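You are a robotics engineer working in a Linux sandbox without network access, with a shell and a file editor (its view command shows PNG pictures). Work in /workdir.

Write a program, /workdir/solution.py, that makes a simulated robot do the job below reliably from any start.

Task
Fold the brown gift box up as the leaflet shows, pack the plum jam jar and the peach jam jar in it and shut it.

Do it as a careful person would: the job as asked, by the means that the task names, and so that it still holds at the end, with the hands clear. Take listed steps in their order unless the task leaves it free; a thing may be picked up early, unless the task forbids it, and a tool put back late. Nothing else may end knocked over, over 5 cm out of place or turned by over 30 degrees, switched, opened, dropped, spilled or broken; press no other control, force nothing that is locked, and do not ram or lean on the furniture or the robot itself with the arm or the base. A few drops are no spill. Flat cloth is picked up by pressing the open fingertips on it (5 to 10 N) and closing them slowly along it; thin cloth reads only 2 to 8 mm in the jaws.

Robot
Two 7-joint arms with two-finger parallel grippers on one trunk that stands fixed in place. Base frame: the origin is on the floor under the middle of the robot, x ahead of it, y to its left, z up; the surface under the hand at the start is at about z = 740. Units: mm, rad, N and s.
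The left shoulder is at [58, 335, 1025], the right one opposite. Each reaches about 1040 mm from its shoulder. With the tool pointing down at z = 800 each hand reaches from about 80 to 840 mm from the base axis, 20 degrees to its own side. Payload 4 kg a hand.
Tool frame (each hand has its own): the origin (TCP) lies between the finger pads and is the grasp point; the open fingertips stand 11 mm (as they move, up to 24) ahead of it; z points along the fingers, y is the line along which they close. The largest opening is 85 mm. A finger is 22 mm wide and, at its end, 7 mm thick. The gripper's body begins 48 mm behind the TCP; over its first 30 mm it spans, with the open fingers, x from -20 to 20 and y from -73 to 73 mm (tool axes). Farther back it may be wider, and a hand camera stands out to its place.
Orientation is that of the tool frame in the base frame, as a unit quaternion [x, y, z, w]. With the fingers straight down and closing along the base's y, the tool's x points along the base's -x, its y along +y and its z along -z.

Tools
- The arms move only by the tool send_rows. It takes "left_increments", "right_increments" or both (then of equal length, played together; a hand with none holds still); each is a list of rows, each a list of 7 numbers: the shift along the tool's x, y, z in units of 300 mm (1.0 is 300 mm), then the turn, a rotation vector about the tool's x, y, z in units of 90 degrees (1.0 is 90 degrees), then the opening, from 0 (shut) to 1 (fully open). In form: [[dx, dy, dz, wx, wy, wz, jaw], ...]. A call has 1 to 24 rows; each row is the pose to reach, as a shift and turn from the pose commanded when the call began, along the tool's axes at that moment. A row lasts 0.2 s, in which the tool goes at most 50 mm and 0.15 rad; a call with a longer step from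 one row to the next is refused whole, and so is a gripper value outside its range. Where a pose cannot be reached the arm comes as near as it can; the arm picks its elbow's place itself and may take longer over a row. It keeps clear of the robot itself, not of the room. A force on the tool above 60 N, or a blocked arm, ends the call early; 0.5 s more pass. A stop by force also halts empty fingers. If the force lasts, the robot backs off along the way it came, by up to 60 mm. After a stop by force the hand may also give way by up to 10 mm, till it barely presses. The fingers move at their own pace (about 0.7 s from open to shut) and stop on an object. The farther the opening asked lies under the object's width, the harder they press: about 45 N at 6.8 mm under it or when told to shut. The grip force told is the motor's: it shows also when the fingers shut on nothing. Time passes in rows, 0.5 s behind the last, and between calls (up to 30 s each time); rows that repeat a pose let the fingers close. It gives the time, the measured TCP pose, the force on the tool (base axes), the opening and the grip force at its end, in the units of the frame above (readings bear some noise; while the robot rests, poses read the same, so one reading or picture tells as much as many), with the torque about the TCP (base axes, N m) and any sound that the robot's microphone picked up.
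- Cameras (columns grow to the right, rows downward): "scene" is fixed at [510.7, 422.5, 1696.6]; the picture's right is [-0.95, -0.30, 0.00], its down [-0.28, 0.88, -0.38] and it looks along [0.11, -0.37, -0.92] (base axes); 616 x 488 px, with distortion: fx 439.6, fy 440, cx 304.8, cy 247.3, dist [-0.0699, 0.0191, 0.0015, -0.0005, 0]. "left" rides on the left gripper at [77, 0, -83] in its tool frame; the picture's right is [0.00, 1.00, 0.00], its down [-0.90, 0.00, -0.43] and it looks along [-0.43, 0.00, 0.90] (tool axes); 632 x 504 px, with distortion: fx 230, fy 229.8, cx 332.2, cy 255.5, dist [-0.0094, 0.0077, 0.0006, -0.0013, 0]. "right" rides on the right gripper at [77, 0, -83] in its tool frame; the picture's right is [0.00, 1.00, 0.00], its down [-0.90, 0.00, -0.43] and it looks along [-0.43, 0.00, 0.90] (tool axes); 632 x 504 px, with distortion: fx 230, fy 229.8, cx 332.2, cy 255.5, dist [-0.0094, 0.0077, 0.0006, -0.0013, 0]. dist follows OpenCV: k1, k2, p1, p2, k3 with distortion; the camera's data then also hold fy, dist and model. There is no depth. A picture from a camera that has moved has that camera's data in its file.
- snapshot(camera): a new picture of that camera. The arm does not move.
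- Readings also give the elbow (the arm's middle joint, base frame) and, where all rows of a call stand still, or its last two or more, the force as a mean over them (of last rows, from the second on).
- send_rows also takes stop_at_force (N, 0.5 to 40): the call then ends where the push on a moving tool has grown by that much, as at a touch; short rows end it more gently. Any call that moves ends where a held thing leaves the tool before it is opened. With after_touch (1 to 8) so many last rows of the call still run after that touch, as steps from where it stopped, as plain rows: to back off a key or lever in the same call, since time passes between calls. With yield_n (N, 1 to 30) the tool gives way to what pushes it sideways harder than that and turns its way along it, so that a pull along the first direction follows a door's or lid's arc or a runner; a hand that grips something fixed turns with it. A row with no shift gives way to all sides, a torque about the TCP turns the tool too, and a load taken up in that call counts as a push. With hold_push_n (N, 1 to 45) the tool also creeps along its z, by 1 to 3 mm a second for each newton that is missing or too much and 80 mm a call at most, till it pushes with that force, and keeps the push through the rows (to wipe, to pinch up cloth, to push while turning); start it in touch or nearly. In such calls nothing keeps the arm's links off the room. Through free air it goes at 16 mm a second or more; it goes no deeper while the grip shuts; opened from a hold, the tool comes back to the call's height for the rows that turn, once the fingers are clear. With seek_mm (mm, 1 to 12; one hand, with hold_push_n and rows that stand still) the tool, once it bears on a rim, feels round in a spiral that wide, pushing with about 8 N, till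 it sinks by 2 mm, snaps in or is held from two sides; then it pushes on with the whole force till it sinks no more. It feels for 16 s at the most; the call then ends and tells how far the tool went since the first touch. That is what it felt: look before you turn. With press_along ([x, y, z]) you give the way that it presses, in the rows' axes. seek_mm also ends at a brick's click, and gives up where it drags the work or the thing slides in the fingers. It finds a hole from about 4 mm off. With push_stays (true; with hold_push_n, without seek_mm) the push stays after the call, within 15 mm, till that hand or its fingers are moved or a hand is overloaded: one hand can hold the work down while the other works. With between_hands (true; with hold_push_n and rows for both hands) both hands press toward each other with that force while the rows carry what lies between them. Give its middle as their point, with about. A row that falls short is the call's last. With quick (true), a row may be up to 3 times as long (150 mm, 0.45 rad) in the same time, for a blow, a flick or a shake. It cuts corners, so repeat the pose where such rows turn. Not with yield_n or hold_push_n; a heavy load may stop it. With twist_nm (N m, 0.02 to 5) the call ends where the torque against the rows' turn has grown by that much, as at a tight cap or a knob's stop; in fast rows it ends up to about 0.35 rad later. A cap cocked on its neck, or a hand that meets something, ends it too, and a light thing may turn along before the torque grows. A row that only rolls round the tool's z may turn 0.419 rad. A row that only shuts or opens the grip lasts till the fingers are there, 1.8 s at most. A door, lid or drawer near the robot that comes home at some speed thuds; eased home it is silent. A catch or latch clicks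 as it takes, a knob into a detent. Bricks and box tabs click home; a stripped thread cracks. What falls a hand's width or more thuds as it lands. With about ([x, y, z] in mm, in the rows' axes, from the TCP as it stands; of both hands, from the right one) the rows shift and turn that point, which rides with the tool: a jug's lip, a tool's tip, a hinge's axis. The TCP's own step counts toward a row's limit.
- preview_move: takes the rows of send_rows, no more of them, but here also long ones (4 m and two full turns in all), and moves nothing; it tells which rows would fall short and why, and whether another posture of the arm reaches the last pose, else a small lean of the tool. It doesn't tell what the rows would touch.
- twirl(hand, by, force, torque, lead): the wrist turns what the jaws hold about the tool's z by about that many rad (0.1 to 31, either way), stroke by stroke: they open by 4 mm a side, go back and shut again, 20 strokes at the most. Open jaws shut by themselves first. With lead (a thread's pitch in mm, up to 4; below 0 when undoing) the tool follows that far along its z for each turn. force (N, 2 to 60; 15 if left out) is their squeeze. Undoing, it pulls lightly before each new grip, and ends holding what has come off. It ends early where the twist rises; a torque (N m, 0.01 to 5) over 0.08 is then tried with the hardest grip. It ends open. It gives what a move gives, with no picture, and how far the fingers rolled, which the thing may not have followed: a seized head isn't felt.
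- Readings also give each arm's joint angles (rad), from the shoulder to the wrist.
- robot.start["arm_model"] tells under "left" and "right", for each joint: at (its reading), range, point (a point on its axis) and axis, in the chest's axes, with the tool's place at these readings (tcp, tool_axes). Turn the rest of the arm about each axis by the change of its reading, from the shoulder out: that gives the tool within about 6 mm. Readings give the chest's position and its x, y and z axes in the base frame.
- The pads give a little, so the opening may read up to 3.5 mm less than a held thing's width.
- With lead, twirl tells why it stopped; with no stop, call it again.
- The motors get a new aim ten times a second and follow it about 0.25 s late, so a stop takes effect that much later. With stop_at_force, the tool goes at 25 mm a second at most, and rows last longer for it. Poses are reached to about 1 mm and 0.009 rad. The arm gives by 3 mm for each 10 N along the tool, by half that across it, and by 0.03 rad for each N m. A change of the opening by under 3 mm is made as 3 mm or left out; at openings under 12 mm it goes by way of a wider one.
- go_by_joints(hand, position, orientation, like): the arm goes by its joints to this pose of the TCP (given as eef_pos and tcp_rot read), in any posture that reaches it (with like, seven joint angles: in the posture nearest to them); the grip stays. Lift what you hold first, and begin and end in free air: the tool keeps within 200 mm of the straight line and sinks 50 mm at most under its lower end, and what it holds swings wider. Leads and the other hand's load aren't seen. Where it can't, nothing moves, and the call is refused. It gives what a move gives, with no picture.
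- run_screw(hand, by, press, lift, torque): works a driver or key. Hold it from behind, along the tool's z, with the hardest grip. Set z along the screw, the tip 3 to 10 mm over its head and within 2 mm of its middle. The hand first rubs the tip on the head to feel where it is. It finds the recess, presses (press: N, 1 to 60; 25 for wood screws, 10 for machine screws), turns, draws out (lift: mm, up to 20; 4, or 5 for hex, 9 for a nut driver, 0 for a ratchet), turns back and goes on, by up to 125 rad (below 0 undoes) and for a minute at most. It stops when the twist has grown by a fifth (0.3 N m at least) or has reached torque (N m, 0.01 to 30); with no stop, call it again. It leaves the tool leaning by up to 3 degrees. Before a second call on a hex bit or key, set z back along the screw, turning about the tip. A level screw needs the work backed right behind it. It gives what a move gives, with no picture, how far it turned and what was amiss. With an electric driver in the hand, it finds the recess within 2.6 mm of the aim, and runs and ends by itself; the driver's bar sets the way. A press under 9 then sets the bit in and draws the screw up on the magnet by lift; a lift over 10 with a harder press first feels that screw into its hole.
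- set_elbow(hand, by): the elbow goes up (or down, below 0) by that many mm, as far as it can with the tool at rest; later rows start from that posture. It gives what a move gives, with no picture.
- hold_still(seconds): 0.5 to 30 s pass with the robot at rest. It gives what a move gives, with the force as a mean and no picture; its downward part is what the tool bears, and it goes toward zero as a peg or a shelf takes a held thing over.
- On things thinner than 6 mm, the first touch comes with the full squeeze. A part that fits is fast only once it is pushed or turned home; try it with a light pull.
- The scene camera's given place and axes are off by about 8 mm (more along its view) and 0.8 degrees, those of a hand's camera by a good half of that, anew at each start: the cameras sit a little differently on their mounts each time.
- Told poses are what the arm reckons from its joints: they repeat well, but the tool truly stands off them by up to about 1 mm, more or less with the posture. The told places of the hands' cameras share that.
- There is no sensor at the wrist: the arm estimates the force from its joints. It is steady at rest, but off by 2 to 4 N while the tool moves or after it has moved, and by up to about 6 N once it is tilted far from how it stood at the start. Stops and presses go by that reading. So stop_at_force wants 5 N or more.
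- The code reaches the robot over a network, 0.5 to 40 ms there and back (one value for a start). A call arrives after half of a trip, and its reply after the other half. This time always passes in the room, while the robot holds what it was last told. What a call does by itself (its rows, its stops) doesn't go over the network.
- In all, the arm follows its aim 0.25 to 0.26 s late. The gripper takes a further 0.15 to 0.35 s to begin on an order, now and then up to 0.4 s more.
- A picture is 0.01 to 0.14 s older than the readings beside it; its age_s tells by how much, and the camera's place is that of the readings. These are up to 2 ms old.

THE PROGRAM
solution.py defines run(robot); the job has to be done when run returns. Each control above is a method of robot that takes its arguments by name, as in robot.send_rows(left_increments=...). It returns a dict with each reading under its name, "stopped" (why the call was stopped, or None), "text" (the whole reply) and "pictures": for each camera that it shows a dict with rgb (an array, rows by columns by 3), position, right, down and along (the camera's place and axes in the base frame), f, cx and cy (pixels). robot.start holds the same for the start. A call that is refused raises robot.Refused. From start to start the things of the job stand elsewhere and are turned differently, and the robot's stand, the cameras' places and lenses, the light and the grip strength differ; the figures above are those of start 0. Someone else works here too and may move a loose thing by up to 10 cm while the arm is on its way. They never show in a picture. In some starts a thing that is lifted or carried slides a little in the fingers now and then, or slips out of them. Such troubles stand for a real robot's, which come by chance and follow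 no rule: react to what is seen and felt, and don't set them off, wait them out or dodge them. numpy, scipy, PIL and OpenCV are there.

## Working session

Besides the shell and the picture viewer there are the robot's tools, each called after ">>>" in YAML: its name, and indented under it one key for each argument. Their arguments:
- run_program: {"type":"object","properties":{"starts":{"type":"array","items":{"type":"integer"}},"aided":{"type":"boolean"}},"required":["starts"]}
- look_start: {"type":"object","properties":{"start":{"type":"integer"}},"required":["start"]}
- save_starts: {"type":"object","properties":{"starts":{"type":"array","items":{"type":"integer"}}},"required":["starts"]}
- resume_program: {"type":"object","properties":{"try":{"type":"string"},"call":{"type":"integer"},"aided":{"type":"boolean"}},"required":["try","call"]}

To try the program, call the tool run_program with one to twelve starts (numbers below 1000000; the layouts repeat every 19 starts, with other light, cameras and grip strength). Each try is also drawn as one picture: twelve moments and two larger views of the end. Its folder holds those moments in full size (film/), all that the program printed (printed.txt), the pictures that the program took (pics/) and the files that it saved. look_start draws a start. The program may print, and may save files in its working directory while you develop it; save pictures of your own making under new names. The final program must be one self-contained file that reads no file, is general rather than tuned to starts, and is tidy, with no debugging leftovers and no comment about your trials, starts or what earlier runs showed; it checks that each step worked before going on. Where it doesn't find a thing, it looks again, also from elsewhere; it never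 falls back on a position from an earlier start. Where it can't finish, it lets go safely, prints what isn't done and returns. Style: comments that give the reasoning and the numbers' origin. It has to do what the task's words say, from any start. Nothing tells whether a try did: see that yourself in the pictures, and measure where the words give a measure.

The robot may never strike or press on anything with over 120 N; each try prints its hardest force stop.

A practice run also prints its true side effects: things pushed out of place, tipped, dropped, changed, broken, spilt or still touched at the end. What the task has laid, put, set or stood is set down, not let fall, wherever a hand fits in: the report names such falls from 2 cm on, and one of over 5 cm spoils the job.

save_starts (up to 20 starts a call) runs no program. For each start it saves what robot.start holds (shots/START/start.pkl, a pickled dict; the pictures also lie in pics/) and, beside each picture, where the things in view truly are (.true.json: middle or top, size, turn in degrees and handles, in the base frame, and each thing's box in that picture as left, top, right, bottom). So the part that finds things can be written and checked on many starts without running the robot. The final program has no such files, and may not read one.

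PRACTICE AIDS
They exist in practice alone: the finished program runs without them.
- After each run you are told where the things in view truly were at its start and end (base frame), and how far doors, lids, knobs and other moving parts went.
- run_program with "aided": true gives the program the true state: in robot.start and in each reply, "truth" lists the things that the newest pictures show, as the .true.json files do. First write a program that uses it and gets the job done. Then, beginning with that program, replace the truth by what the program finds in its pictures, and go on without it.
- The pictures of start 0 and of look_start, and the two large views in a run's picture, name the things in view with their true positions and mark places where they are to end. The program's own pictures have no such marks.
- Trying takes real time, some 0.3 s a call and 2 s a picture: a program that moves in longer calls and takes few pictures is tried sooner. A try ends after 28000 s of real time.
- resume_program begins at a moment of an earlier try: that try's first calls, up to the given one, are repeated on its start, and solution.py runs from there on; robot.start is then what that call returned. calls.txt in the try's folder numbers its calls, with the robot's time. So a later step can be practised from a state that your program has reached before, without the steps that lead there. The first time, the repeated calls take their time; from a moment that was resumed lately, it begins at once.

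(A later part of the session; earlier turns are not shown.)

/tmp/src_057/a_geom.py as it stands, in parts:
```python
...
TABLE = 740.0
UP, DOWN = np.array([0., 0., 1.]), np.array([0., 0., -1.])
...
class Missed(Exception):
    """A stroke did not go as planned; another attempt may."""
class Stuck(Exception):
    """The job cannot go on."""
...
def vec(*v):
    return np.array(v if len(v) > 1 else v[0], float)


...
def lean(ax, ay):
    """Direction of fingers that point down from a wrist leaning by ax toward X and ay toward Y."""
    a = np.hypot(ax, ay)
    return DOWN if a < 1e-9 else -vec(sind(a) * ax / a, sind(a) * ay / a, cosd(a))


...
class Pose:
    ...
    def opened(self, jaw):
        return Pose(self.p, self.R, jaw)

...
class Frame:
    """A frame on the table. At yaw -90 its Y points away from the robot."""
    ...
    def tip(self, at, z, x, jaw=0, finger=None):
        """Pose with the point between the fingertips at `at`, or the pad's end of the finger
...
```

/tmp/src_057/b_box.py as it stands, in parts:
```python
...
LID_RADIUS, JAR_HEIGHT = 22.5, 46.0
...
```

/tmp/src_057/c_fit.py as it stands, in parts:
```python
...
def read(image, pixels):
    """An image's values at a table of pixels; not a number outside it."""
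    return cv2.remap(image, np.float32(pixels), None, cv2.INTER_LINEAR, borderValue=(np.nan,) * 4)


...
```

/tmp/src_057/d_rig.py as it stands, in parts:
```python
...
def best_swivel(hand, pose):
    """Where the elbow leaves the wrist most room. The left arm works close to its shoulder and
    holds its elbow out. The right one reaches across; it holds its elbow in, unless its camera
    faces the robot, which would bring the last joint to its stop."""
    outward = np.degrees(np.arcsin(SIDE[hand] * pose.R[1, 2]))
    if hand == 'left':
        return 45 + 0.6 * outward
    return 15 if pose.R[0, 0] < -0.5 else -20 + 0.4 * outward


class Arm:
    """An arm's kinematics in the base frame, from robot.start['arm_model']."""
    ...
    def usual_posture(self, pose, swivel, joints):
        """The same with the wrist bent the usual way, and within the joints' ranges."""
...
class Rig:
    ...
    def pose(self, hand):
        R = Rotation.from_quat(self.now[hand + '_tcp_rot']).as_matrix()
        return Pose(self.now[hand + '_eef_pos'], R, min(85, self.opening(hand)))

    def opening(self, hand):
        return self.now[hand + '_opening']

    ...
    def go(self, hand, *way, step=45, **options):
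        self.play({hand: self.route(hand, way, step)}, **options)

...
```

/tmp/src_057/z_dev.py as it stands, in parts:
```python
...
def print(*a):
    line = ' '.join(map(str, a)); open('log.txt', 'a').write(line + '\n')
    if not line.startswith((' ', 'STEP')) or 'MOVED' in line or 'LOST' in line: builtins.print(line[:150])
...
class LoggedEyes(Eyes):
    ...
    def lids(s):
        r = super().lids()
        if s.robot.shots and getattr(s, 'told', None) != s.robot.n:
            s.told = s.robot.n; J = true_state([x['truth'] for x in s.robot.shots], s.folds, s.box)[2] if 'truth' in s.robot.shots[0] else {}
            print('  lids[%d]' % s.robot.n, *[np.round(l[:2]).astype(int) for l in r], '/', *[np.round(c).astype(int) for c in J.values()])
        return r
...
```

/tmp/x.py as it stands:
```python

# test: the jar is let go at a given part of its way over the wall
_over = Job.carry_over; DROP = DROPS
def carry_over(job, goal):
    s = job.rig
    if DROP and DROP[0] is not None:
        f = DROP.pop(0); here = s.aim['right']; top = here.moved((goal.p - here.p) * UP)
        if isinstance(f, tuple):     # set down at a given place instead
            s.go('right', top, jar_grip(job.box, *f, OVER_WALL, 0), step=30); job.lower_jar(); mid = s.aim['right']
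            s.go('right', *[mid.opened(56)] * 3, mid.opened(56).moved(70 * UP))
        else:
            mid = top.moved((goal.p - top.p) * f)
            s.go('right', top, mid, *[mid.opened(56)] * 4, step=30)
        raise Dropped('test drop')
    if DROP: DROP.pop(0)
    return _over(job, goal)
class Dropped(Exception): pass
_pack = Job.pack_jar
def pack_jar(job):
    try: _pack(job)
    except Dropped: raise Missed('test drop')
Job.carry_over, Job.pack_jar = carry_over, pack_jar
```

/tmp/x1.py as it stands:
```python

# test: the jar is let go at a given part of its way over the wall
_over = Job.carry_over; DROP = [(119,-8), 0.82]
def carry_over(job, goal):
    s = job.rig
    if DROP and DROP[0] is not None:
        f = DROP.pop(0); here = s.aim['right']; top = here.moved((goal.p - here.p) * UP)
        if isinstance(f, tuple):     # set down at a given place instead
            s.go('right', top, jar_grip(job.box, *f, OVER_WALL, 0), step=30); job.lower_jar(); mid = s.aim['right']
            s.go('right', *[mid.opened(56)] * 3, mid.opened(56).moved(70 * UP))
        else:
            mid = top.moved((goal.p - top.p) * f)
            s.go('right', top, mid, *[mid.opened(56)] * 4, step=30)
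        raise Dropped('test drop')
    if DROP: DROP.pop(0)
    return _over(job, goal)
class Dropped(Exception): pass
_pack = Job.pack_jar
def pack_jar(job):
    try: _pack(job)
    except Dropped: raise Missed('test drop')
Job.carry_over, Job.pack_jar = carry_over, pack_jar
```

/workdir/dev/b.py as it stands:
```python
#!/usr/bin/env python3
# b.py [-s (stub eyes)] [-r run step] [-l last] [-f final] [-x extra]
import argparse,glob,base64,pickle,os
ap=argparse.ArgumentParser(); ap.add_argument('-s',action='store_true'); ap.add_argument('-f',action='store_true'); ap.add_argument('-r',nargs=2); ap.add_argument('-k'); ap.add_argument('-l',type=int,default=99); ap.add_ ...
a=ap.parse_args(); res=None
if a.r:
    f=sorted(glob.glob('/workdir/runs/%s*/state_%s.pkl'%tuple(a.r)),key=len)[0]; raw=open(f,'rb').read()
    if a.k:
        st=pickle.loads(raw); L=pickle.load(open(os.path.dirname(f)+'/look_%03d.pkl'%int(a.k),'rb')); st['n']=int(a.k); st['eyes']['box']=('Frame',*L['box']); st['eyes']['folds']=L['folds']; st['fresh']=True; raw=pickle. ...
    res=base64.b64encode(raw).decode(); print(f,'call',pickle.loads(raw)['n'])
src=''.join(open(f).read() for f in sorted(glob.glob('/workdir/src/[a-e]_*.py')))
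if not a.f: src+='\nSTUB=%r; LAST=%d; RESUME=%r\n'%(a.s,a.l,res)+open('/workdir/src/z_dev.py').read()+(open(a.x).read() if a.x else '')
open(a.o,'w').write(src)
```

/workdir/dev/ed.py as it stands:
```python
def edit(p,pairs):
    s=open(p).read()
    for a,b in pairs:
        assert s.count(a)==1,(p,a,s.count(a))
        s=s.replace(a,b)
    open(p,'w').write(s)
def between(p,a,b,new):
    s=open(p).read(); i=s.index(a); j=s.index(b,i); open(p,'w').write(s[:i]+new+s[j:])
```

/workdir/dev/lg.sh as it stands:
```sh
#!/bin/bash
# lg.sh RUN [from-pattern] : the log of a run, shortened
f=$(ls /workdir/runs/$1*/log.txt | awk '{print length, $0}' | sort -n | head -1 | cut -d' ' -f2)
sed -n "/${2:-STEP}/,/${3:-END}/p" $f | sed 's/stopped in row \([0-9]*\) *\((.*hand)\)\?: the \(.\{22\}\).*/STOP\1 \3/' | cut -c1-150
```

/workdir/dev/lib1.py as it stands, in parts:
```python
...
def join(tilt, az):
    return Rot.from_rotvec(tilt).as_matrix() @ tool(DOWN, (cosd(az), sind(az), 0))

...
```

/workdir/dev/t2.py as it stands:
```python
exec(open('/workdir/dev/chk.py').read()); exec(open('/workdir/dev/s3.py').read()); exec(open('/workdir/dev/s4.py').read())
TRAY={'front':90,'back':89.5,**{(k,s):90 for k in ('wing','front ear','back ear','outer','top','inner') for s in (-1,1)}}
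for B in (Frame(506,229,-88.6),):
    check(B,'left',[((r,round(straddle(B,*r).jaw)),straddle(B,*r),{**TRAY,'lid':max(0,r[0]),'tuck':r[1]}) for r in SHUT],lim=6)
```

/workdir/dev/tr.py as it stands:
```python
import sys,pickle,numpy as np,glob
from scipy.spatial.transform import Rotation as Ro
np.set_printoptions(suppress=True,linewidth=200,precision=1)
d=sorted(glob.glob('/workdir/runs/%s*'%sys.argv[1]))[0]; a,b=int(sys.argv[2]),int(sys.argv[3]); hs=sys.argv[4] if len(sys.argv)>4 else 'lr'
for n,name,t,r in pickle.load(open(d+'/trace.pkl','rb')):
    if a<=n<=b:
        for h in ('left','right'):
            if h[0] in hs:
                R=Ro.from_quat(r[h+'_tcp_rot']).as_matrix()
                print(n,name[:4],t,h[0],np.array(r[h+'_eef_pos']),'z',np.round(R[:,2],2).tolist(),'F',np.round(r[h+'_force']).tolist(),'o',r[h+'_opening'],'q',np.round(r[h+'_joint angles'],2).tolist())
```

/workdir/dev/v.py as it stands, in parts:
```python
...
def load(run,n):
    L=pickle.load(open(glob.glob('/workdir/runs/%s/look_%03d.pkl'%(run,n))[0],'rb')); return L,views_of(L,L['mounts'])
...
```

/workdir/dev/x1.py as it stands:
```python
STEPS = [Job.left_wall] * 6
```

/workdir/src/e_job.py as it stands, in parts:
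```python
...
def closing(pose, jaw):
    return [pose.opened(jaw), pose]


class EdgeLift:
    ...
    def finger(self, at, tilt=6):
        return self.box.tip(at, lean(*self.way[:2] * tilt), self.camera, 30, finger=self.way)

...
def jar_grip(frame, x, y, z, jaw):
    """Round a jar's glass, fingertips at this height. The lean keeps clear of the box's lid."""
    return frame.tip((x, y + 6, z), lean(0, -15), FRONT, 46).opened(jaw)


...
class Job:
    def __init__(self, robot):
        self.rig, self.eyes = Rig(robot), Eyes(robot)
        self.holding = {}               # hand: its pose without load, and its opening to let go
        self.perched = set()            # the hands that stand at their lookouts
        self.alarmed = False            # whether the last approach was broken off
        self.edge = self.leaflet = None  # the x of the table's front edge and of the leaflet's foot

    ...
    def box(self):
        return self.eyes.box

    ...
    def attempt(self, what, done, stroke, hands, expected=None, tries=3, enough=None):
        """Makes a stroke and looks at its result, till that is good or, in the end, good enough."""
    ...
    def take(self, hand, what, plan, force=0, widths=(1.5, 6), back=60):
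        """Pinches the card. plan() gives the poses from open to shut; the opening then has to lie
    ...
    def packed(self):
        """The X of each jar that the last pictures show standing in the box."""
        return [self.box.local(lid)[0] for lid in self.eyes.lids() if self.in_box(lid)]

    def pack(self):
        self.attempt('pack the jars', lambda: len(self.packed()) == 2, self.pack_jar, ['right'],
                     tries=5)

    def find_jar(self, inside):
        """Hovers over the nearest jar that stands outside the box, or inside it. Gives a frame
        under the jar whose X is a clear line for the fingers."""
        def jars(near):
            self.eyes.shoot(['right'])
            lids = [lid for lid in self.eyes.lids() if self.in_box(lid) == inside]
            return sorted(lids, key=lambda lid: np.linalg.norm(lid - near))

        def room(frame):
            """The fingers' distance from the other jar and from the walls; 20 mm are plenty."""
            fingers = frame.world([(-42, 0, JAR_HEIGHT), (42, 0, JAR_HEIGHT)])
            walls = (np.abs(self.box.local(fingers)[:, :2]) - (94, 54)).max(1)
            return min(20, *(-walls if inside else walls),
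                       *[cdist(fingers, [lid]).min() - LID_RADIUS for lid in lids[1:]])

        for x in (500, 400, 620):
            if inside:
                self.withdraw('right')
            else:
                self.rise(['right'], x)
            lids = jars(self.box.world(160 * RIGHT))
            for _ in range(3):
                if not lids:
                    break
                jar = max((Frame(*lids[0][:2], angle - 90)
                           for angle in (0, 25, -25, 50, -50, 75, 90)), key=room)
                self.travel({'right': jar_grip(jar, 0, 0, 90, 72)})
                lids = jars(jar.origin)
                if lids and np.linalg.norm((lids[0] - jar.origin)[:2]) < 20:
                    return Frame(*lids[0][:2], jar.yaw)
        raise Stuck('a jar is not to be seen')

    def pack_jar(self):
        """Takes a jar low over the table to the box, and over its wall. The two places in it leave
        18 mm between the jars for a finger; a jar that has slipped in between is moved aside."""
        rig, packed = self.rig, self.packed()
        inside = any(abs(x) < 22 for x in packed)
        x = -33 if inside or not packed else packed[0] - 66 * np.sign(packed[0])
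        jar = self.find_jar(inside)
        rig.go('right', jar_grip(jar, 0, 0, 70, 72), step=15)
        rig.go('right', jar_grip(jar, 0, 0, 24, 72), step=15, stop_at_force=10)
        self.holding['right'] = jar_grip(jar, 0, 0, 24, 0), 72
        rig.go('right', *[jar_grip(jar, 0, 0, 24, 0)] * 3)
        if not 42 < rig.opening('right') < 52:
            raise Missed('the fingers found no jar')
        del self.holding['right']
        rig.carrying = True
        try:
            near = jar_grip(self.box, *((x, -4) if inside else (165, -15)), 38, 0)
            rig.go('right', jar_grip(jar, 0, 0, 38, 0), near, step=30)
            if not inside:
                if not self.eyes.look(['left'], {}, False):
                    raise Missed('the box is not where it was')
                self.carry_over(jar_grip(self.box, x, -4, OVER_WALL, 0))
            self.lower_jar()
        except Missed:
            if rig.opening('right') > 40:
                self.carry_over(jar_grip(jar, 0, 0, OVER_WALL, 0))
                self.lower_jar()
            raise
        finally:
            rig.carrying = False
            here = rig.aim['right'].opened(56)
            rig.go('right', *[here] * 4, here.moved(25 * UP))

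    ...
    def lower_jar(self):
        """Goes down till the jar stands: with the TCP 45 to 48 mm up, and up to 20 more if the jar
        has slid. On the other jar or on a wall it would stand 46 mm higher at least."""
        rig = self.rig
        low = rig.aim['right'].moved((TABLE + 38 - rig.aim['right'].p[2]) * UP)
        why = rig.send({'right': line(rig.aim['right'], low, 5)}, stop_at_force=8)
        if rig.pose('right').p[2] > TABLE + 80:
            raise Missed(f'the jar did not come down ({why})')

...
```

```bash
cd /workdir && bash dev/lg.sh 061 | head -22 | cut -c1-130; python3 dev/tr.py 061 183 196 r | cut -c1-95
```

```text
STEP 7 pack [163] t=434
  lids[165] [ 574 -191] [ 648 -179] / [ 575 -193  763] [ 650 -180  763]
  lids[167] [ 573 -192] [ 644 -180] / [ 575 -193  763] [ 650 -180  763]
  look[172] (523 226 -89) err(0.0 -0.2 0.0) sh94
   NOTE[174] STOP13 force on the tool chan
pack the jars: test drop
  look[179] (523 228 -90) err(-0.9 -0.2 -0.1) sh94
  lids[179] [571 -80] / [572 -93 763] [ 650 -180  763]
  lids[181] [570 -92] [ 647 -179] / [572 -93 763] [ 650 -180  763]
  lids[183] [569 -92] / [572 -93 763] [ 650 -180  763]
  look[188] (523 226 -90) err(0.2 -0.2 -0.0) sh94
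   NOTE[190] STOP20 force on the tool chan
  look[194] (523 228 -90) err(-1.0 -0.4 -0.0) sh93
  lids[194] [522 258] / [522 259 766] [ 650 -180  763]
  lids[196] [ 648 -179] / [522 259 766] [ 650 -180  763]
  lids[198] [ 647 -179] / [522 259 766] [ 650 -180  763]
  look[203] (523 226 -90) err(0.2 -0.2 -0.0) sh97
   NOTE[205] STOP20 force on the tool chan
  look[209] (523 228 -90) err(-0.9 -0.4 -0.0) sh95
  lids[209] [522 259] [523 190] / [522 259 766] [523 191 766]
STEP 8 tuck_flap [209] t=534
  look[217] (523 226 -90) err(0.2 -0.5 0.0) sh96
184 send 479.1 r [569.5 -92.6 830.4] z [0.26, -0.0, -0.97] F [0.0, -1.0, -1.0] o 72.4 q [0.43, 
185 send 481.4 r [569.2 -92.4 784.8] z [0.26, -0.01, -0.97] F [0.0, 1.0, -1.0] o 72.4 q [0.45, 
186 send 483.2 r [569.1 -92.4 784.8] z [0.26, -0.0, -0.97] F [0.0, 0.0, -1.0] o 47.2 q [0.45, 0
187 send 485.1 r [509.4  61.7 797.6] z [0.26, -0.01, -0.97] F [-2.0, 0.0, -3.0] o 47.2 q [0.78,
189 send 488.1 r [519.4 259.8 872. ] z [0.26, -0.0, -0.97] F [-1.0, 1.0, -3.0] o 47.2 q [0.98, 
190 send 492.7 r [519.  259.1 787.8] z [0.26, -0.0, -0.97] F [-1.0, 0.0, 0.0] o 47.2 q [0.98, 1
191 send 494.6 r [518.5 258.9 812. ] z [0.26, -0.0, -0.97] F [-1.0, -0.0, -2.0] o 56.4 q [0.98,
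192 send 500.4 r [503.3  22.7 902.3] z [-0.0, 0.77, -0.64] F [-1.0, 2.0, -2.0] o 85.3 q [-0.11,
195 send 506.1 r [ 499.1 -335.3  998.6] z [0.0, 0.57, -0.82] F [-2.0, 0.0, -0.0] o 85.3 q [-0.5
```

```bash
cd /workdir && sed 's/DROPS/[0.0, 0.82]/' /tmp/x.py > /tmp/x1.py; python3 dev/b.py -r 057_start57 7 -l 8 -x /tmp/x1.py
```

```text
/workdir/runs/057_start57/state_7.pkl call 163
```

>>> resume_program:
  try: "057_start57"
  call: 163
  aided: true

```text
start 57: the program ran to its end; ended at 602 s after 74 calls; force stops 0; side effects: none; picture: runs/062_start57/film.png
truly, at the start (base frame, mm): brown gift box middle [523.0, 163.0, 741.0], turned -51.0 degrees; plum jam jar middle [575.0, -193.0, 763.0], turned -53.0 degrees; brown gift box inside top [526.0, 165.0, 743.0], turned -51.0 degrees; peach jam jar middle [650.0, -180.0, 763.0], turned -90.0 degrees; brown gift box left outer wall middle [446.0, 261.0, 741.0], turned to -0.0 degrees (shut 90.0, open 0.0); brown gift box left back ear middle [518.0, 304.0, 741.0], turned to 0.0 degrees (shut 90.0, open 0.0); brown gift box back wall middle [590.0, 216.0, 741.0], turned to -0.0 degrees (shut 90.0, open 0.0); brown gift box left wall top middle [424.0, 288.0, 741.0], turned to 0.0 degrees (shut 90.0, open 0.0); brown gift box left front ear middle [387.0, 200.0, 741.0], turned to -0.0 degrees (shut 90.0, open 0.0); brown gift box front wall middle [457.0, 110.0, 741.0], turned to 0.0 degrees (shut 90.0, open 0.0); brown gift box left inner wall middle [402.0, 315.0, 741.0], turned to 0.0 degrees (shut 90.0, open 0.0); brown gift box left lid wing middle [591.0, 351.0, 741.0], turned to 0.0 degrees (shut 90.0, open 0.0); brown gift box lid middle [656.0, 268.0, 741.0], turned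 to -0.0 degrees (shut 90.0, open 0.0); brown gift box right outer wall middle [601.0, 65.0, 741.0], turned to -0.0 degrees (shut 90.0, open 0.0); brown gift box right back ear middle [660.0, 126.0, 741.0], turned to 0.0 degrees (shut 90.0, open 0.0); brown gift box right front ear middle [528.0, 22.0, 741.0], turned to -0.0 degrees (shut 90.0, open 0.0)
truly, at the end (base frame, mm): brown gift box middle [525.0, 239.0, 741.0], turned -89.0 degrees; plum jam jar middle [522.0, 272.0, 766.0], turned -125.0 degrees; brown gift box inside top [529.0, 239.0, 743.0], turned -89.0 degrees; peach jam jar middle [525.0, 203.0, 766.0], turned -86.0 degrees; brown gift box left lid wing middle [578.0, 346.0, 857.0], turned to 0.0 degrees (shut 90.0, open 0.0); brown gift box right lid wing middle [582.0, 135.0, 857.0], turned to -1.5 degrees (shut 90.0, open 0.0); brown gift box left wall top middle [523.0, 330.0, 805.0], turned to 82.8 degrees (shut 90.0, open 0.0); brown gift box right wall top middle [526.0, 149.0, 805.0], turned to 82.3 degrees (shut 90.0, open 0.0); brown gift box left outer wall middle [523.0, 333.0, 773.0], turned to 89.6 degrees (shut 90.0, open 0.0); brown gift box left front ear middle [493.0, 329.0, 772.0], turned to 89.5 degrees (shut 90.0, open 0.0); brown gift box left inner wall middle [523.0, 326.0, 774.0], turned to 96.5 degrees (shut 90.0, open 0.0); brown gift box right outer wall middle [526.0, 146.0, 773.0], turned to 89.6 degrees (shut 90.0, open 0.0); brown gift box left back ear middle [554.0, 330.0, 772.0], turned to 89.5 degrees (shut 90.0, open 0.0); brown gift box right front ear middle [496.0, 149.0, 772.0], turned to 89.5 degrees (shut 90.0, open 0.0); brown gift box right inner wall middle [526.0, 153.0, 774.0], turned to 96.9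 degrees (shut 90.0, open 0.0); brown gift box right back ear middle [557.0, 150.0, 772.0], turned to 89.5 degrees (shut 90.0, open 0.0)
truly, parts that move: brown gift box left outer wall turns from 90 (shut) to 0 (open) degrees: -0 at the start, -0 to 89.6 on the way, 89.6 at the end; brown gift box left back ear turns from 90 (shut) to 0 (open) degrees: 0 at the start, 0 to 89.5 on the way, 89.5 at the end; brown gift box back wall turns from 90 (shut) to 0 (open) degrees: -0 at the start, -0 to 89.3 on the way, 89.3 at the end; brown gift box left wall top turns from 90 (shut) to 0 (open) degrees: 0 at the start, 0 to 82.8 on the way, 82.8 at the end; brown gift box left front ear turns from 90 (shut) to 0 (open) degrees: -0 at the start, -0 to 89.5 on the way, 89.5 at the end; brown gift box front wall turns from 90 (shut) to 0 (open) degrees: 0 at the start, 0 to 89.3 on the way, 89.3 at the end; brown gift box left inner wall turns from 90 (shut) to 0 (open) degrees: 0 at the start, 0 to 96.5 on the way, 96.5 at the end; brown gift box left lid wing turns from 90 (shut) to 0 (open) degrees: 0 at the start, 0 to 0 on the way, 0 at the end
pack the jars: test drop
pack the jars: stopped in row 2 (right hand): the force on the tool changed by as much as was asked; the commanded pose now lies on the row's line, as
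pack the jars: the right hand is out of reach
withdraw: the right hand is out of reach
withdraw: the right hand is out of reach
withdraw: the right hand is out of reach
The jars are packed and the box is shut.
END 601.8 clicks 0 [237]
```

```bash
cd /workdir && bash dev/lg.sh 062 | head -32 | cut -c1-130; python3 dev/tr.py 062 180 188 r | cut -c1-95
```

```text
STEP 7 pack [163] t=434
  lids[165] [ 574 -191] [ 647 -179] / [ 575 -193  763] [ 650 -180  763]
  lids[167] [ 573 -192] [ 645 -180] / [ 575 -193  763] [ 650 -180  763]
  look[172] (523 226 -89) err(-0.0 -0.2 0.0) sh94
pack the jars: test drop
  look[177] (523 229 -90) err(-0.6 -0.7 0.1) sh93
  lids[177] [519 111] / [520 109 763] [ 650 -180  763]
  lids[179] [520 105] [ 648 -179] / [520 109 763] [ 650 -180  763]
  lids[182] [519 108] / [520 109 763] [ 650 -180  763]
   NOTE[184] STOP2 force on the tool chan
pack the jars: STOP2 force on the tool chan
  look[188] (524 240 -89) err(-0.9 -0.7 0.2) sh93
  lids[188] [ 646 -160] [520 112] / [520 109 763] [ 650 -180  763]
  lids[190] [519 106] [ 647 -179] / [520 109 763] [ 650 -180  763]
  lids[193] [519 108] / [520 109 763] [ 650 -180  763]
  look[198] (524 239 -89) err(0.3 -0.7 0.3) sh92
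   NOTE[199] right hand out of reach, approached as far as the arm can: row 1 (row 1: joint 7 at its end (1 is at the shoulder); s
   NOTE[200] right hand out of reach, approached as far as the arm can: row 2 (row 2: joint 7 at its end (1 is at the shoulder); s
pack the jars: the right hand is out of reach
   NOTE[202] right hand out of reach, approached as far as the arm can: row 4 (row 4: joint 7 at its end (1 is at the shoulder); s
withdraw: the right hand is out of reach
   NOTE[203] right hand out of reach, approached as far as the arm can: row 4 (row 4: joint 7 at its end (1 is at the shoulder); s
withdraw: the right hand is out of reach
   NOTE[204] right hand out of reach, approached as far as the arm can: row 2 (row 2: joint 7 at its end (1 is at the shoulder); s
withdraw: the right hand is out of reach
  look[207] (524 240 -89) err(-1.2 -1.0 0.2) sh94
  lids[207] [517  54] [ 646 -160] / [517  47 763] [ 650 -180  763]
  lids[209] [516  44] [ 648 -178] / [517  47 763] [ 650 -180  763]
  lids[211] [515  48] / [517  47 763] [ 650 -180  763]
  look[216] (524 239 -89) err(0.2 -0.8 0.3) sh92
   NOTE[218] STOP20 force on the tool chan
  look[222] (524 241 -89) err(-1.8 -0.8 0.0) sh93
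180 send 473.4 r [518.8  68.5 862.8] z [-0.01, 0.27, -0.96] F [-3.0, -0.0, -2.0] o 72.4 q [0.95
181 send 474.2 r [521.9 104.8 855.3] z [0.01, 0.26, -0.96] F [-0.0, 0.0, 3.0] o 72.9 q [0.99, 0
183 send 476.1 r [527.3 107.2 848. ] z [0.06, 0.28, -0.96] F [-1.0, -5.0, 19.0] o 75.6 q [1.01,
184 send 477.4 r [533.6 106.  846.2] z [0.09, 0.29, -0.95] F [-2.0, -1.0, 2.0] o 73.2 q [1.01, 
185 send 482.8 r [503.6  25.9 900.1] z [-0.04, 0.68, -0.73] F [-2.0, 1.0, -3.0] o 72.4 q [0.24,
186 send 486.0 r [504.   26.8 899.4] z [-0.01, 0.76, -0.65] F [-2.0, 2.0, -2.0] o 85.3 q [0.06,
```

```bash
cd /workdir && cat > /tmp/t.py <<'E'
import pickle,glob
exec(''.join(open(f).read() for f in sorted(glob.glob('src/[a-e]_*.py'))))
np.set_printoptions(suppress=True,precision=2,linewidth=200)
st=pickle.load(open('runs/057_start57/state_7.pkl','rb'))['start']; arm=Arm(st,'right'); print(arm.low,arm.high)
T=pickle.load(open('runs/057_start57/trace.pkl','rb')); q0=vec([r for n,_,_,r in T if n==169][0]['right_joint angles'])
for xy in ((420,-330),(450,-160),(650,-330),(700,-100),(420,0),(510,70)):
    print(xy,[round(float(arm.usual_posture(jar_grip(Frame(*xy,a-90),0,0,24,0),15,q0)[6]),2) for a in (-75,-50,-25,0,25,50,75)])
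print([ (n,r['right_joint angles'][6]) for n,_,_,r in T if 166<=n<=175])
E
python3 /tmp/t.py
```

```text
[-3.05 -2.2  -3.05  0.03 -3.05 -2.04 -3.05] [3.05 2.2  3.05 2.53 3.05 2.04 3.05]
(420, -330) [0.69, 0.89, 1.11, 1.45, 2.36, -2.19, -1.6]
(450, -160) [0.66, 0.91, 1.18, 1.52, 2.07, 3.15, -2.15]
(650, -330) [1.29, 1.66, 2.11, 2.73, 3.45, -2.2, -1.7]
(700, -100) [1.22, 1.56, 1.95, 2.44, 3.03, 3.65, -2.09]
(420, 0) [0.57, 0.86, 1.15, 1.49, 1.94, 2.65, 3.57]
(510, 70) [0.77, 1.09, 1.43, 1.83, 2.33, 2.99, 3.69]
[(166, 2.665), (168, 2.648), (169, 2.609), (170, 2.599), (171, 2.189), (173, 2.133), (174, 2.101), (175, 2.112)]
```

```bash
cd /workdir && cat >> /tmp/t.py <<'E'
for sw in (-45,-26,-10,15,40):
    print(sw,[round(float(arm.usual_posture(jar_grip(Frame(*xy,a-90),0,0,z,0),sw,q0)[6]),2) for xy,a,z in (((480,60),0,38),((510,60),0,38),((520,260),0,113),((720,-330),-25,24),((720,-330),-50,24),((420,-340),-25,24),((420,-340),-70,24))])
E
python3 /tmp/t.py | tail -5
```

```text
-45 [2.98, 2.98, 2.33, 3.23, 2.62, -2.12, 2.82]
-26 [2.67, 2.69, 2.25, 3.0, 2.39, -2.14, 2.36]
-10 [2.29, 2.34, 2.18, 2.72, 2.16, -2.37, 1.55]
15 [1.76, 1.84, 2.07, 2.28, 1.82, 1.13, 0.75]
40 [1.48, 1.57, 1.98, 2.01, 1.6, 1.1, 0.51]
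```

```bash
cd /workdir && head -5 /tmp/t.py > /tmp/t2.py && cat >> /tmp/t2.py <<'E'
P=((400,-340),(400,-250),(500,-350),(600,-350),(730,-330),(750,-150),(400,-50),(500,70),(700,0))
for a in (0,-15,-30,-45,-70):
  for sw in (-10,15):
    Q=[arm.usual_posture(jar_grip(Frame(*xy,a-90),0,0,24,0),sw,q0) for xy in P]
    print(a,sw,'q7',np.array([q[6]%(2*np.pi) for q in Q]),'q6',np.round([q[5] for q in Q],1))
E
python3 /tmp/t2.py
```

```text
[-3.05 -2.2  -3.05  0.03 -3.05 -2.04 -3.05] [3.05 2.2  3.05 2.53 3.05 2.04 3.05]
0 -10 q7 [5.13 4.76 4.13 3.65 3.35 2.95 2.34 2.31 2.65] q6 [0.2 0.1 0.2 0.4 0.7 0.8 0.3 0.6 0.9]
0 15 q7 [1.29 1.16 2.21 2.66 2.88 2.62 1.35 1.8  2.37] q6 [0.2 0.3 0.3 0.4 0.7 0.8 0.5 0.7 0.9]
-15 -10 q7 [4.92 3.66 3.52 3.17 2.97 2.6  1.93 1.99 2.33] q6 [0.1 0.  0.2 0.4 0.7 0.9 0.4 0.7 1. ]
-15 15 q7 [1.09 1.01 1.81 2.24 2.52 2.3  1.17 1.55 2.08] q6 [0.3 0.4 0.3 0.5 0.7 0.9 0.6 0.8 1. ]
-30 -10 q7 [4.12 2.05 2.79 2.69 2.6  2.28 1.65 1.71 2.04] q6 [0.  0.1 0.2 0.4 0.7 1.  0.5 0.8 1.1]
-30 15 q7 [0.95 0.89 1.53 1.91 2.2  2.03 1.   1.34 1.84] q6 [0.4 0.5 0.4 0.6 0.8 1.  0.7 0.9 1.1]
-45 -10 q7 [1.99 1.68 2.24 2.28 2.26 1.99 1.41 1.46 1.77] q6 [0.1 0.2 0.3 0.5 0.8 1.1 0.6 1.  1.3]
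-45 15 q7 [0.84 0.78 1.31 1.64 1.92 1.79 0.84 1.14 1.62] q6 [0.5 0.5 0.5 0.7 0.9 1.1 0.8 1.1 1.3]
-70 -10 q7 [1.5  1.32 1.68 1.75 1.78 1.56 1.06 1.08 1.31] q6 [0.3 0.4 0.5 0.7 1.  1.4 0.8 1.2 1.7]
-70 15 q7 [0.67 0.6  1.02 1.28 1.53 1.44 0.58 0.81 1.34] q6 [0.6 0.6 0.7 0.8 1.1 1.4 0.9 1.2 1.7]
```

```bash
cd /workdir && python3 - <<'E'
exec(open('dev/ed.py').read())
edit('src/d_rig.py', [("""    holds its elbow out. The right one reaches across; it holds its elbow in, unless its camera
    faces the robot, which would bring the last joint to its stop.\"\"\"
""", """    holds its elbow out. The right one reaches across; it holds its elbow in, unless its camera
    faces the robot or its wrist leans inward, which would bring the last joint to its stop.\"\"\"
"""), ("return 15 if pose.R[0, 0] < -0.5 else", "return 15 if pose.R[0, 0] < -0.5 or outward < -10 else")])
edit('src/e_job.py', [("""            return min(20, *(-walls if inside else walls),
                       *[cdist(fingers, [lid]).min() - LID_RADIUS for lid in lids[1:]])

""", """            return min(20, *walls, *[cdist(fingers, [lid]).min() - LID_RADIUS for lid in lids[1:]])

        # The right wrist is farthest from its stops with the hand turned by about -45 degrees.
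        angles = [0] if inside else [-45, -70, -20, -95, 0]
"""), ("""                jar = max((Frame(*lids[0][:2], angle - 90)
                           for angle in (0, 25, -25, 50, -50, 75, 90)), key=room)
""", """                jar = max((Frame(*lids[0][:2], angle - 90) for angle in angles), key=room)
"""), ("""    def pack(self):
        self.attempt('pack the jars', lambda: len(self.packed()) == 2, self.pack_jar, ['right'],
                     tries=5)
""", """    def pack(self):
        def stroke():
            for x, y, _ in map(self.box.local, self.eyes.lids()):
                if 94 < x < 145 and abs(y) < 80:
                    return self.draw_out(x, y)
            self.pack_jar()

        self.attempt('pack the jars', lambda: len(self.packed()) == 2, stroke, ['right'], tries=6)

    def draw_out(self, x, y):
        \"\"\"A jar that has slipped may stand at the box's side, where the lid's wing leaves no room
        for an upright hand. A hand that leans well outward slides it away from there.\"\"\"
        near, far = [self.box.tip((to - 6, y, 22), lean(45, 0), UP, 46) for to in (x, 175)]
        self.take('right', 'the jar', lambda: closing(near.opened(0), 72), widths=(42, 52))
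        self.holding['right'] = far.opened(0), 72
        self.rig.go('right', far.opened(0), step=15)
""")])
E
awk 'length>100{print FILENAME": "FNR}' src/[a-e]_*.py; sed 's/DROPS/[0.0, 0.82]/' /tmp/x.py > /tmp/x1.py; python3 dev/b.py -r 057_start57 7 -l 8 -x /tmp/x1.py
```

```text
/workdir/runs/057_start57/state_7.pkl call 163
```

>>> resume_program:
  try: "057_start57"
  call: 163
  aided: true

```text
start 57: the program ran to its end; ended at 532 s after 48 calls; force stops 0; side effects: plum jam was dropped, not set down; plum jam jar was let fall 9 cm into its place; picture: runs/063_start57/film.png
truly, at the start (base frame, mm): brown gift box middle [523.0, 163.0, 741.0], turned -51.0 degrees; plum jam jar middle [575.0, -193.0, 763.0], turned -53.0 degrees; brown gift box inside top [526.0, 165.0, 743.0], turned -51.0 degrees; peach jam jar middle [650.0, -180.0, 763.0], turned -90.0 degrees; brown gift box left outer wall middle [446.0, 261.0, 741.0], turned to -0.0 degrees (shut 90.0, open 0.0); brown gift box left back ear middle [518.0, 304.0, 741.0], turned to 0.0 degrees (shut 90.0, open 0.0); brown gift box back wall middle [590.0, 216.0, 741.0], turned to -0.0 degrees (shut 90.0, open 0.0); brown gift box left wall top middle [424.0, 288.0, 741.0], turned to 0.0 degrees (shut 90.0, open 0.0); brown gift box left front ear middle [387.0, 200.0, 741.0], turned to -0.0 degrees (shut 90.0, open 0.0); brown gift box front wall middle [457.0, 110.0, 741.0], turned to 0.0 degrees (shut 90.0, open 0.0); brown gift box left inner wall middle [402.0, 315.0, 741.0], turned to 0.0 degrees (shut 90.0, open 0.0); brown gift box left lid wing middle [591.0, 351.0, 741.0], turned to 0.0 degrees (shut 90.0, open 0.0); brown gift box lid middle [656.0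, 268.0, 741.0], turned to -0.0 degrees (shut 90.0, open 0.0); brown gift box right outer wall middle [601.0, 65.0, 741.0], turned to -0.0 degrees (shut 90.0, open 0.0); brown gift box right back ear middle [660.0, 126.0, 741.0], turned to 0.0 degrees (shut 90.0, open 0.0); brown gift box right front ear middle [528.0, 22.0, 741.0], turned to -0.0 degrees (shut 90.0, open 0.0)
truly, at the end (base frame, mm): brown gift box middle [523.0, 226.0, 741.0], turned -90.0 degrees; plum jam jar middle [510.0, 254.0, 766.0], turned -4.0 degrees; brown gift box inside top [527.0, 226.0, 743.0], turned -90.0 degrees; peach jam jar middle [522.0, 186.0, 766.0], turned -45.0 degrees; brown gift box right lid wing middle [580.0, 121.0, 857.0], turned to 0.0 degrees (shut 90.0, open 0.0); brown gift box left lid wing middle [578.0, 331.0, 857.0], turned to 0.0 degrees (shut 90.0, open 0.0); brown gift box right wall top middle [524.0, 135.0, 805.0], turned to 82.5 degrees (shut 90.0, open 0.0); brown gift box left wall top middle [522.0, 316.0, 805.0], turned to 82.8 degrees (shut 90.0, open 0.0); brown gift box right outer wall middle [524.0, 132.0, 773.0], turned to 89.6 degrees (shut 90.0, open 0.0); brown gift box left outer wall middle [522.0, 319.0, 773.0], turned to 89.6 degrees (shut 90.0, open 0.0); brown gift box right front ear middle [493.0, 135.0, 772.0], turned to 89.5 degrees (shut 90.0, open 0.0); brown gift box left front ear middle [492.0, 315.0, 772.0], turned to 89.5 degrees (shut 90.0, open 0.0); brown gift box right inner wall middle [524.0, 139.0, 774.0], turned to 96.8 degrees (shut 90.0, open 0.0); brown gift box left inner wall middle [523.0, 312.0, 774.0], turned to 96.5 degrees (shut 90.0, open 0.0); brown gift box right back ear middle [554.0, 136.0, 772.0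], turned to 89.5 degrees (shut 90.0, open 0.0); brown gift box left back ear middle [553.0, 316.0, 772.0], turned to 89.5 degrees (shut 90.0, open 0.0)
truly, parts that move: brown gift box left outer wall turns from 90 (shut) to 0 (open) degrees: -0 at the start, -0 to 89.6 on the way, 89.6 at the end; brown gift box left back ear turns from 90 (shut) to 0 (open) degrees: 0 at the start, 0 to 89.5 on the way, 89.5 at the end; brown gift box back wall turns from 90 (shut) to 0 (open) degrees: -0 at the start, -0 to 89.3 on the way, 89.3 at the end; brown gift box left wall top turns from 90 (shut) to 0 (open) degrees: 0 at the start, 0 to 82.8 on the way, 82.8 at the end; brown gift box left front ear turns from 90 (shut) to 0 (open) degrees: -0 at the start, -0 to 89.5 on the way, 89.5 at the end; brown gift box front wall turns from 90 (shut) to 0 (open) degrees: 0 at the start, 0 to 89.3 on the way, 89.3 at the end; brown gift box left inner wall turns from 90 (shut) to 0 (open) degrees: 0 at the start, 0 to 96.5 on the way, 96.5 at the end; brown gift box left lid wing turns from 90 (shut) to 0 (open) degrees: 0 at the start, 0 to 0 on the way, 0 at the end
pack the jars: test drop
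pack the jars: test drop
The jars are packed and the box is shut.
END 531.8 clicks 0 [211]
```

```bash
cd /workdir && bash dev/lg.sh 063 | head -42 | cut -c1-130
```

```text
STEP 7 pack [163] t=434
  lids[165] [ 574 -191] [ 647 -179] / [ 575 -193  763] [ 650 -180  763]
  lids[167] [ 573 -190] [ 645 -178] / [ 575 -193  763] [ 650 -180  763]
  look[172] (523 226 -89) err(0.1 -0.3 -0.0) sh93
pack the jars: test drop
  look[177] (523 227 -90) err(-1.0 -0.4 -0.0) sh95
  lids[177] [483  64] / [483  57 763] [ 650 -180  763]
  lids[179] [483  54] [ 648 -179] / [483  57 763] [ 650 -180  763]
  lids[181] [481  59] / [483  57 763] [ 650 -180  763]
  look[186] (523 226 -89) err(0.0 -0.3 -0.0) sh94
   NOTE[187] heard: thud
pack the jars: test drop
  look[192] (523 227 -90) err(-1.1 -0.4 0.1) sh94
  lids[192] [510 253] / [510 254 766] [ 650 -180  763]
  lids[196] [ 647 -178] / [510 254 766] [ 650 -180  763]
  lids[200] [ 648 -178] / [510 254 766] [ 650 -180  763]
  look[205] (523 226 -89) err(0.2 -0.4 0.2) sh97
   NOTE[207] STOP20 force on the tool chan
  look[211] (523 226 -90) err(-0.8 -0.5 0.1) sh95
  lids[211] [510 253] [522 185] / [510 254 766] [522 186 766]
The jars are packed and the box is shut.
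END 531.8 clicks 0 [211]
```

```bash
cd /workdir && python3 - <<'E'
exec(open('dev/ed.py').read())
edit('src/e_job.py', [("""        self.attempt('pack the jars', lambda: len(self.packed()) == 2, stroke, ['right'], tries=6)
""", """        self.attempt('pack the jars', lambda: min(self.jars_set, len(self.packed())) >= 2, stroke,
                     ['right'], tries=6, enough=lambda: max(self.jars_set, len(self.packed())) >= 2)
"""), ("""        raise Stuck('a jar is not to be seen')""", """        raise Missed('a jar is not to be seen')"""),
("""        18 mm between the jars for a finger; a jar that has slipped in between is moved aside.\"\"\"
        rig, packed = self.rig, self.packed()
        inside = any(abs(x) < 22 for x in packed)
        x = -33 if inside or not packed else packed[0] - 66 * np.sign(packed[0])
        jar = self.find_jar(inside)
        rig.go('right', jar_grip(jar, 0, 0, 70, 72), step=15)
        rig.go('right', jar_grip(jar, 0, 0, 24, 72), step=15, stop_at_force=10)
        self.holding['right'] = jar_grip(jar, 0, 0, 24, 0), 72
""", """        18 mm between the jars for a finger. A jar that has slipped into the box stands where it
        bounced to, and is moved to its place.\"\"\"
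        rig, packed = self.rig, self.packed()
        inside = len(packed) > self.jars_set
        x = min(packed) + 66 if packed and self.jars_set else -33
        jar, jaw = self.find_jar(inside), 58 if inside else 72
        rig.go('right', jar_grip(jar, 0, 0, 70, jaw), step=15)
        rig.go('right', jar_grip(jar, 0, 0, 24, jaw), step=15, stop_at_force=10)
        self.holding['right'] = jar_grip(jar, 0, 0, 24, 0), jaw
"""), ("""            self.lower_jar()
        except Missed:
""", """            self.lower_jar()
            self.jars_set += 1
        except Missed:
"""), ("""        self.edge = self.leaflet = None  # the x""", """        self.jars_set = 0               # how many jars have been set down in their places
        self.edge = self.leaflet = None  # the x"""),
("""        if rig.pose('right').p[2] > TABLE + 80:
""", """        if rig.opening('right') < 40 or 'left the tool' in (why or ''):
            raise Missed('the jar has slipped out')
        if rig.pose('right').p[2] > TABLE + 80:
""")])
E
sed -n '/# ---- the jars/,/# ---- the lid/p' src/e_job.py | sed -n '60,125p'; grep -ho "stopped in row[^;]*left the tool[^\"]*" runs/05*/printed.txt | head -2
```

```text
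    def pack_jar(self):
        """Takes a jar low over the table to the box, and over its wall. The two places in it leave
        18 mm between the jars for a finger. A jar that has slipped into the box stands where it
        bounced to, and is moved to its place."""
        rig, packed = self.rig, self.packed()
        inside = len(packed) > self.jars_set
        x = min(packed) + 66 if packed and self.jars_set else -33
        jar, jaw = self.find_jar(inside), 58 if inside else 72
        rig.go('right', jar_grip(jar, 0, 0, 70, jaw), step=15)
        rig.go('right', jar_grip(jar, 0, 0, 24, jaw), step=15, stop_at_force=10)
        self.holding['right'] = jar_grip(jar, 0, 0, 24, 0), jaw
        rig.go('right', *[jar_grip(jar, 0, 0, 24, 0)] * 3)
        if not 42 < rig.opening('right') < 52:
            raise Missed('the fingers found no jar')
        del self.holding['right']
        rig.carrying = True
        try:
            near = jar_grip(self.box, *((x, -4) if inside else (165, -15)), 38, 0)
            rig.go('right', jar_grip(jar, 0, 0, 38, 0), near, step=30)
            if not inside:
                if not self.eyes.look(['left'], {}, False):
                    raise Missed('the box is not where it was')
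                self.carry_over(jar_grip(self.box, x, -4, OVER_WALL, 0))
            self.lower_jar()
            self.jars_set += 1
        except Missed:
            if rig.opening('right') > 40:
                self.carry_over(jar_grip(jar, 0, 0, OVER_WALL, 0))
                self.lower_jar()
            raise
        finally:
            rig.carrying = False
            here = rig.aim['right'].opened(56)
            rig.go('right', *[here] * 4, here.moved(25 * UP))

    def carry_over(self, goal):
        here = self.rig.aim['right']
        self.rig.go('right', here.moved((goal.p - here.p) * UP), goal, step=30)

    def lower_jar(self):
        """Goes down till the jar stands: with the TCP 45 to 48 mm up, and up to 20 more if the jar
        has slid. On the other jar or on a wall it would stand 46 mm higher at least."""
        rig = self.rig
        low = rig.aim['right'].moved((TABLE + 38 - rig.aim['right'].p[2]) * UP)
        why = rig.send({'right': line(rig.aim['right'], low, 5)}, stop_at_force=8)
        if rig.opening('right') < 40 or 'left the tool' in (why or ''):
            raise Missed('the jar has slipped out')
        if rig.pose('right').p[2] > TABLE + 80:
            raise Missed(f'the jar did not come down ({why})')

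    # ---- the lid
stopped in row 24 (left hand): the held thing left the tool; the commanded pose is now the measured one
```

```bash
cd /workdir && sed 's/DROPS/[(124,-8), 0.8, 0.97]/' /tmp/x.py > /tmp/x1.py; python3 dev/b.py -r 057_start55 7 -l 8 -x /tmp/x1.py
```

```text
/workdir/runs/057_start55/state_7.pkl call 166
```

>>> resume_program:
  try: "057_start55"
  call: 166
  aided: true

```text
start 55: the program ran to its end; ended at 1052 s after 332 calls; force stops 0; side effects: plum jam was dropped, not set down; peach jam was dropped, not set down; plum jam jar was let fall 9 cm into its place; peach jam jar was let fall 8 cm into its place; picture: runs/064_start55/film.png
truly, at the start (base frame, mm): brown gift box middle [518.0, 139.0, 741.0], turned -60.0 degrees; plum jam jar middle [510.0, -91.0, 763.0], turned -80.0 degrees; brown gift box inside top [522.0, 141.0, 743.0], turned -60.0 degrees; peach jam jar middle [569.0, -162.0, 763.0], turned -95.0 degrees; brown gift box left outer wall middle [456.0, 247.0, 741.0], turned to -0.0 degrees (shut 90.0, open 0.0); brown gift box left wall top middle [439.0, 277.0, 741.0], turned to 0.0 degrees (shut 90.0, open 0.0); brown gift box left back ear middle [535.0, 280.0, 741.0], turned to 0.0 degrees (shut 90.0, open 0.0); brown gift box left inner wall middle [422.0, 307.0, 741.0], turned to 0.0 degrees (shut 90.0, open 0.0); brown gift box right front ear middle [502.0, -2.0, 741.0], turned to -0.0 degrees (shut 90.0, open 0.0); brown gift box left front ear middle [389.0, 196.0, 741.0], turned to -0.0 degrees (shut 90.0, open 0.0); brown gift box right inner wall middle [615.0, -29.0, 741.0], turned to 0.0 degrees (shut 90.0, open 0.0); brown gift box right wall top middle [598.0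, 1.0, 741.0], turned to 0.0 degrees (shut 90.0, open 0.0); brown gift box back wall middle [593.0, 182.0, 741.0], turned to -0.0 degrees (shut 90.0, open 0.0); brown gift box left lid wing middle [613.0, 315.0, 741.0], turned to 0.0 degrees (shut 90.0, open 0.0); brown gift box right outer wall middle [581.0, 31.0, 741.0], turned to -0.0 degrees (shut 90.0, open 0.0); brown gift box front wall middle [445.0, 96.0, 741.0], turned to 0.0 degrees (shut 90.0, open 0.0)
truly, at the end (base frame, mm): brown gift box middle [494.0, 229.0, 741.0], turned -90.0 degrees; plum jam jar middle [473.0, -103.0, 764.0], turned -7.0 degrees; brown gift box inside top [498.0, 229.0, 743.0], turned -90.0 degrees; peach jam jar middle [489.0, 262.0, 766.0], turned -53.0 degrees; brown gift box left lid wing middle [550.0, 334.0, 857.0], turned to 0.0 degrees (shut 90.0, open 0.0); brown gift box right lid wing middle [549.0, 124.0, 857.0], turned to 0.0 degrees (shut 90.0, open 0.0); brown gift box left wall top middle [495.0, 319.0, 805.0], turned to 80.8 degrees (shut 90.0, open 0.0); brown gift box right wall top middle [494.0, 139.0, 805.0], turned to 82.0 degrees (shut 90.0, open 0.0); brown gift box left outer wall middle [495.0, 323.0, 773.0], turned to 89.6 degrees (shut 90.0, open 0.0); brown gift box left front ear middle [464.0, 319.0, 772.0], turned to 89.5 degrees (shut 90.0, open 0.0); brown gift box right outer wall middle [494.0, 136.0, 773.0], turned to 89.6 degrees (shut 90.0, open 0.0); brown gift box left inner wall middle [495.0, 315.0, 775.0], turned to 98.5 degrees (shut 90.0, open 0.0); brown gift box right front ear middle [463.0, 139.0, 772.0], turned to 89.5 degrees (shut 90.0, open 0.0); brown gift box right inner wall middle [494.0, 143.0, 774.0], turned to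 97.3 degrees (shut 90.0, open 0.0); brown gift box left back ear middle [525.0, 319.0, 772.0], turned to 89.5 degrees (shut 90.0, open 0.0); brown gift box right back ear middle [524.0, 139.0, 772.0], turned to 89.5 degrees (shut 90.0, open 0.0)
truly, parts that move: brown gift box left outer wall turns from 90 (shut) to 0 (open) degrees: -0 at the start, -0 to 90.4 on the way, 89.6 at the end; brown gift box left wall top turns from 90 (shut) to 0 (open) degrees: 0 at the start, 0 to 99.3 on the way, 80.8 at the end; brown gift box left back ear turns from 90 (shut) to 0 (open) degrees: 0 at the start, -37.9 to 147.3 on the way, 89.5 at the end; brown gift box left inner wall turns from 90 (shut) to 0 (open) degrees: 0 at the start, 0 to 109.4 on the way, 98.5 at the end; brown gift box right front ear turns from 90 (shut) to 0 (open) degrees: -0 at the start, -1.5 to 149.9 on the way, 89.5 at the end; brown gift box left front ear turns from 90 (shut) to 0 (open) degrees: -0 at the start, -1.5 to 152 on the way, 89.5 at the end; brown gift box right inner wall turns from 90 (shut) to 0 (open) degrees: 0 at the start, 0 to 109.4 on the way, 97.3 at the end; brown gift box right wall top turns from 90 (shut) to 0 (open) degrees: 0 at the start, 0 to 99.3 on the way, 82 at the end
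pack the jars: test drop
pack the jars: test drop
pack the jars: a jar is not to be seen
pack the jars: a jar is not to be seen
pack the jars: a jar is not to be seen
pack the jars: could not pack the jars
pack the jars: a jar is not to be seen
pack the jars: a jar is not to be seen
pack the jars: a jar is not to be seen
pack the jars: a jar is not to be seen
pack the jars: a jar is not to be seen
pack the jars: a jar is not to be seen
pack the jars: could not pack the jars
pack the jars: a jar is not to be seen
pack the jars: a jar is not to be seen
pack the jars: a jar is not to be seen
pack the jars: a jar is not to be seen
pack the jars: a jar is not to be seen
pack the jars: a jar is not to be seen
pack the jars: could not pack the jars
pack the jars: a jar is not to be seen
pack the jars: a jar is not to be seen
pack the jars: a jar is not to be seen
pack the jars: a jar is not to be seen
pack the jars: a jar is not to be seen
pack the jars: a jar is not to be seen
pack the jars: could not pack the jars
pack the jars: a jar is not to be seen
pack the jars: a jar is not to be seen
pack the jars: a jar is not to be seen
pack the jars: a jar is not to be seen
pack the jars: a jar is not to be seen
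pack the jars: a jar is not to be seen
pack the jars: could not pack the jars
Not done: pack the jars
END 1050.8 clicks 0 [498]
```

```bash
cd /workdir && bash dev/lg.sh 064 | head -52 | cut -c1-110 | grep -v "look\["
```

```text
STEP 7 pack [166] t=434
  lids[171] [509 -92] [ 568 -163] / [510 -91 763] [ 569 -162  763]
  lids[173] [509 -90] [ 564 -158] / [510 -91 763] [ 569 -162  763]
   NOTE[180] STOP14 force on the tool chan
   NOTE[181] heard: thud
pack the jars: test drop
  lids[185] [ 566 -140] / [ 494 -106  764] [ 569 -162  763]
  lids[187] [ 568 -163] / [ 494 -106  764] [ 569 -162  763]
  lids[189] [ 568 -162] / [ 494 -106  764] [ 569 -162  763]
pack the jars: test drop
  lids[200] [486 255] / [ 473 -103  764] [487 257 766]
  lids[201] [487 257] / [ 473 -103  764] [487 257 766]
  lids[206] [488 257] / [ 473 -103  764] [487 257 766]
   NOTE[211] STOP5 force on the tool chan
  lids[216] [487 261] / [ 473 -103  764] [489 262 766]
  lids[220] / [ 473 -103  764] [489 262 766]
  lids[222] / [ 473 -103  764] [489 262 766]
  lids[224] / [ 473 -103  764] [489 262 766]
pack the jars: a jar is not to be seen
  lids[228] [488 261] / [ 473 -103  764] [489 262 766]
  lids[230] / [ 473 -103  764] [489 262 766]
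  lids[232] / [ 473 -103  764] [489 262 766]
  lids[234] / [ 473 -103  764] [489 262 766]
pack the jars: a jar is not to be seen
  lids[238] [488 260] / [ 473 -103  764] [489 262 766]
  lids[240] / [ 473 -103  764] [489 262 766]
  lids[242] / [ 473 -103  764] [489 262 766]
  lids[244] / [ 473 -103  764] [489 262 766]
pack the jars: a jar is not to be seen
  lids[248] [487 261] / [ 473 -103  764] [489 262 766]
pack the jars: could not pack the jars
STEP 7 pack [250] t=590
  lids[250] [487 261] / [ 473 -103  764] [489 262 766]
  lids[252] / [ 473 -103  764] [489 262 766]
  lids[254] / [ 473 -103  764] [489 262 766]
  lids[256] / [ 473 -103  764] [489 262 766]
pack the jars: a jar is not to be seen
  lids[260] [487 261] / [ 473 -103  764] [489 262 766]
  lids[262] / [ 473 -103  764] [489 262 766]
  lids[264] / [ 473 -103  764] [489 262 766]
  lids[266] / [ 473 -103  764] [489 262 766]
pack the jars: a jar is not to be seen
```

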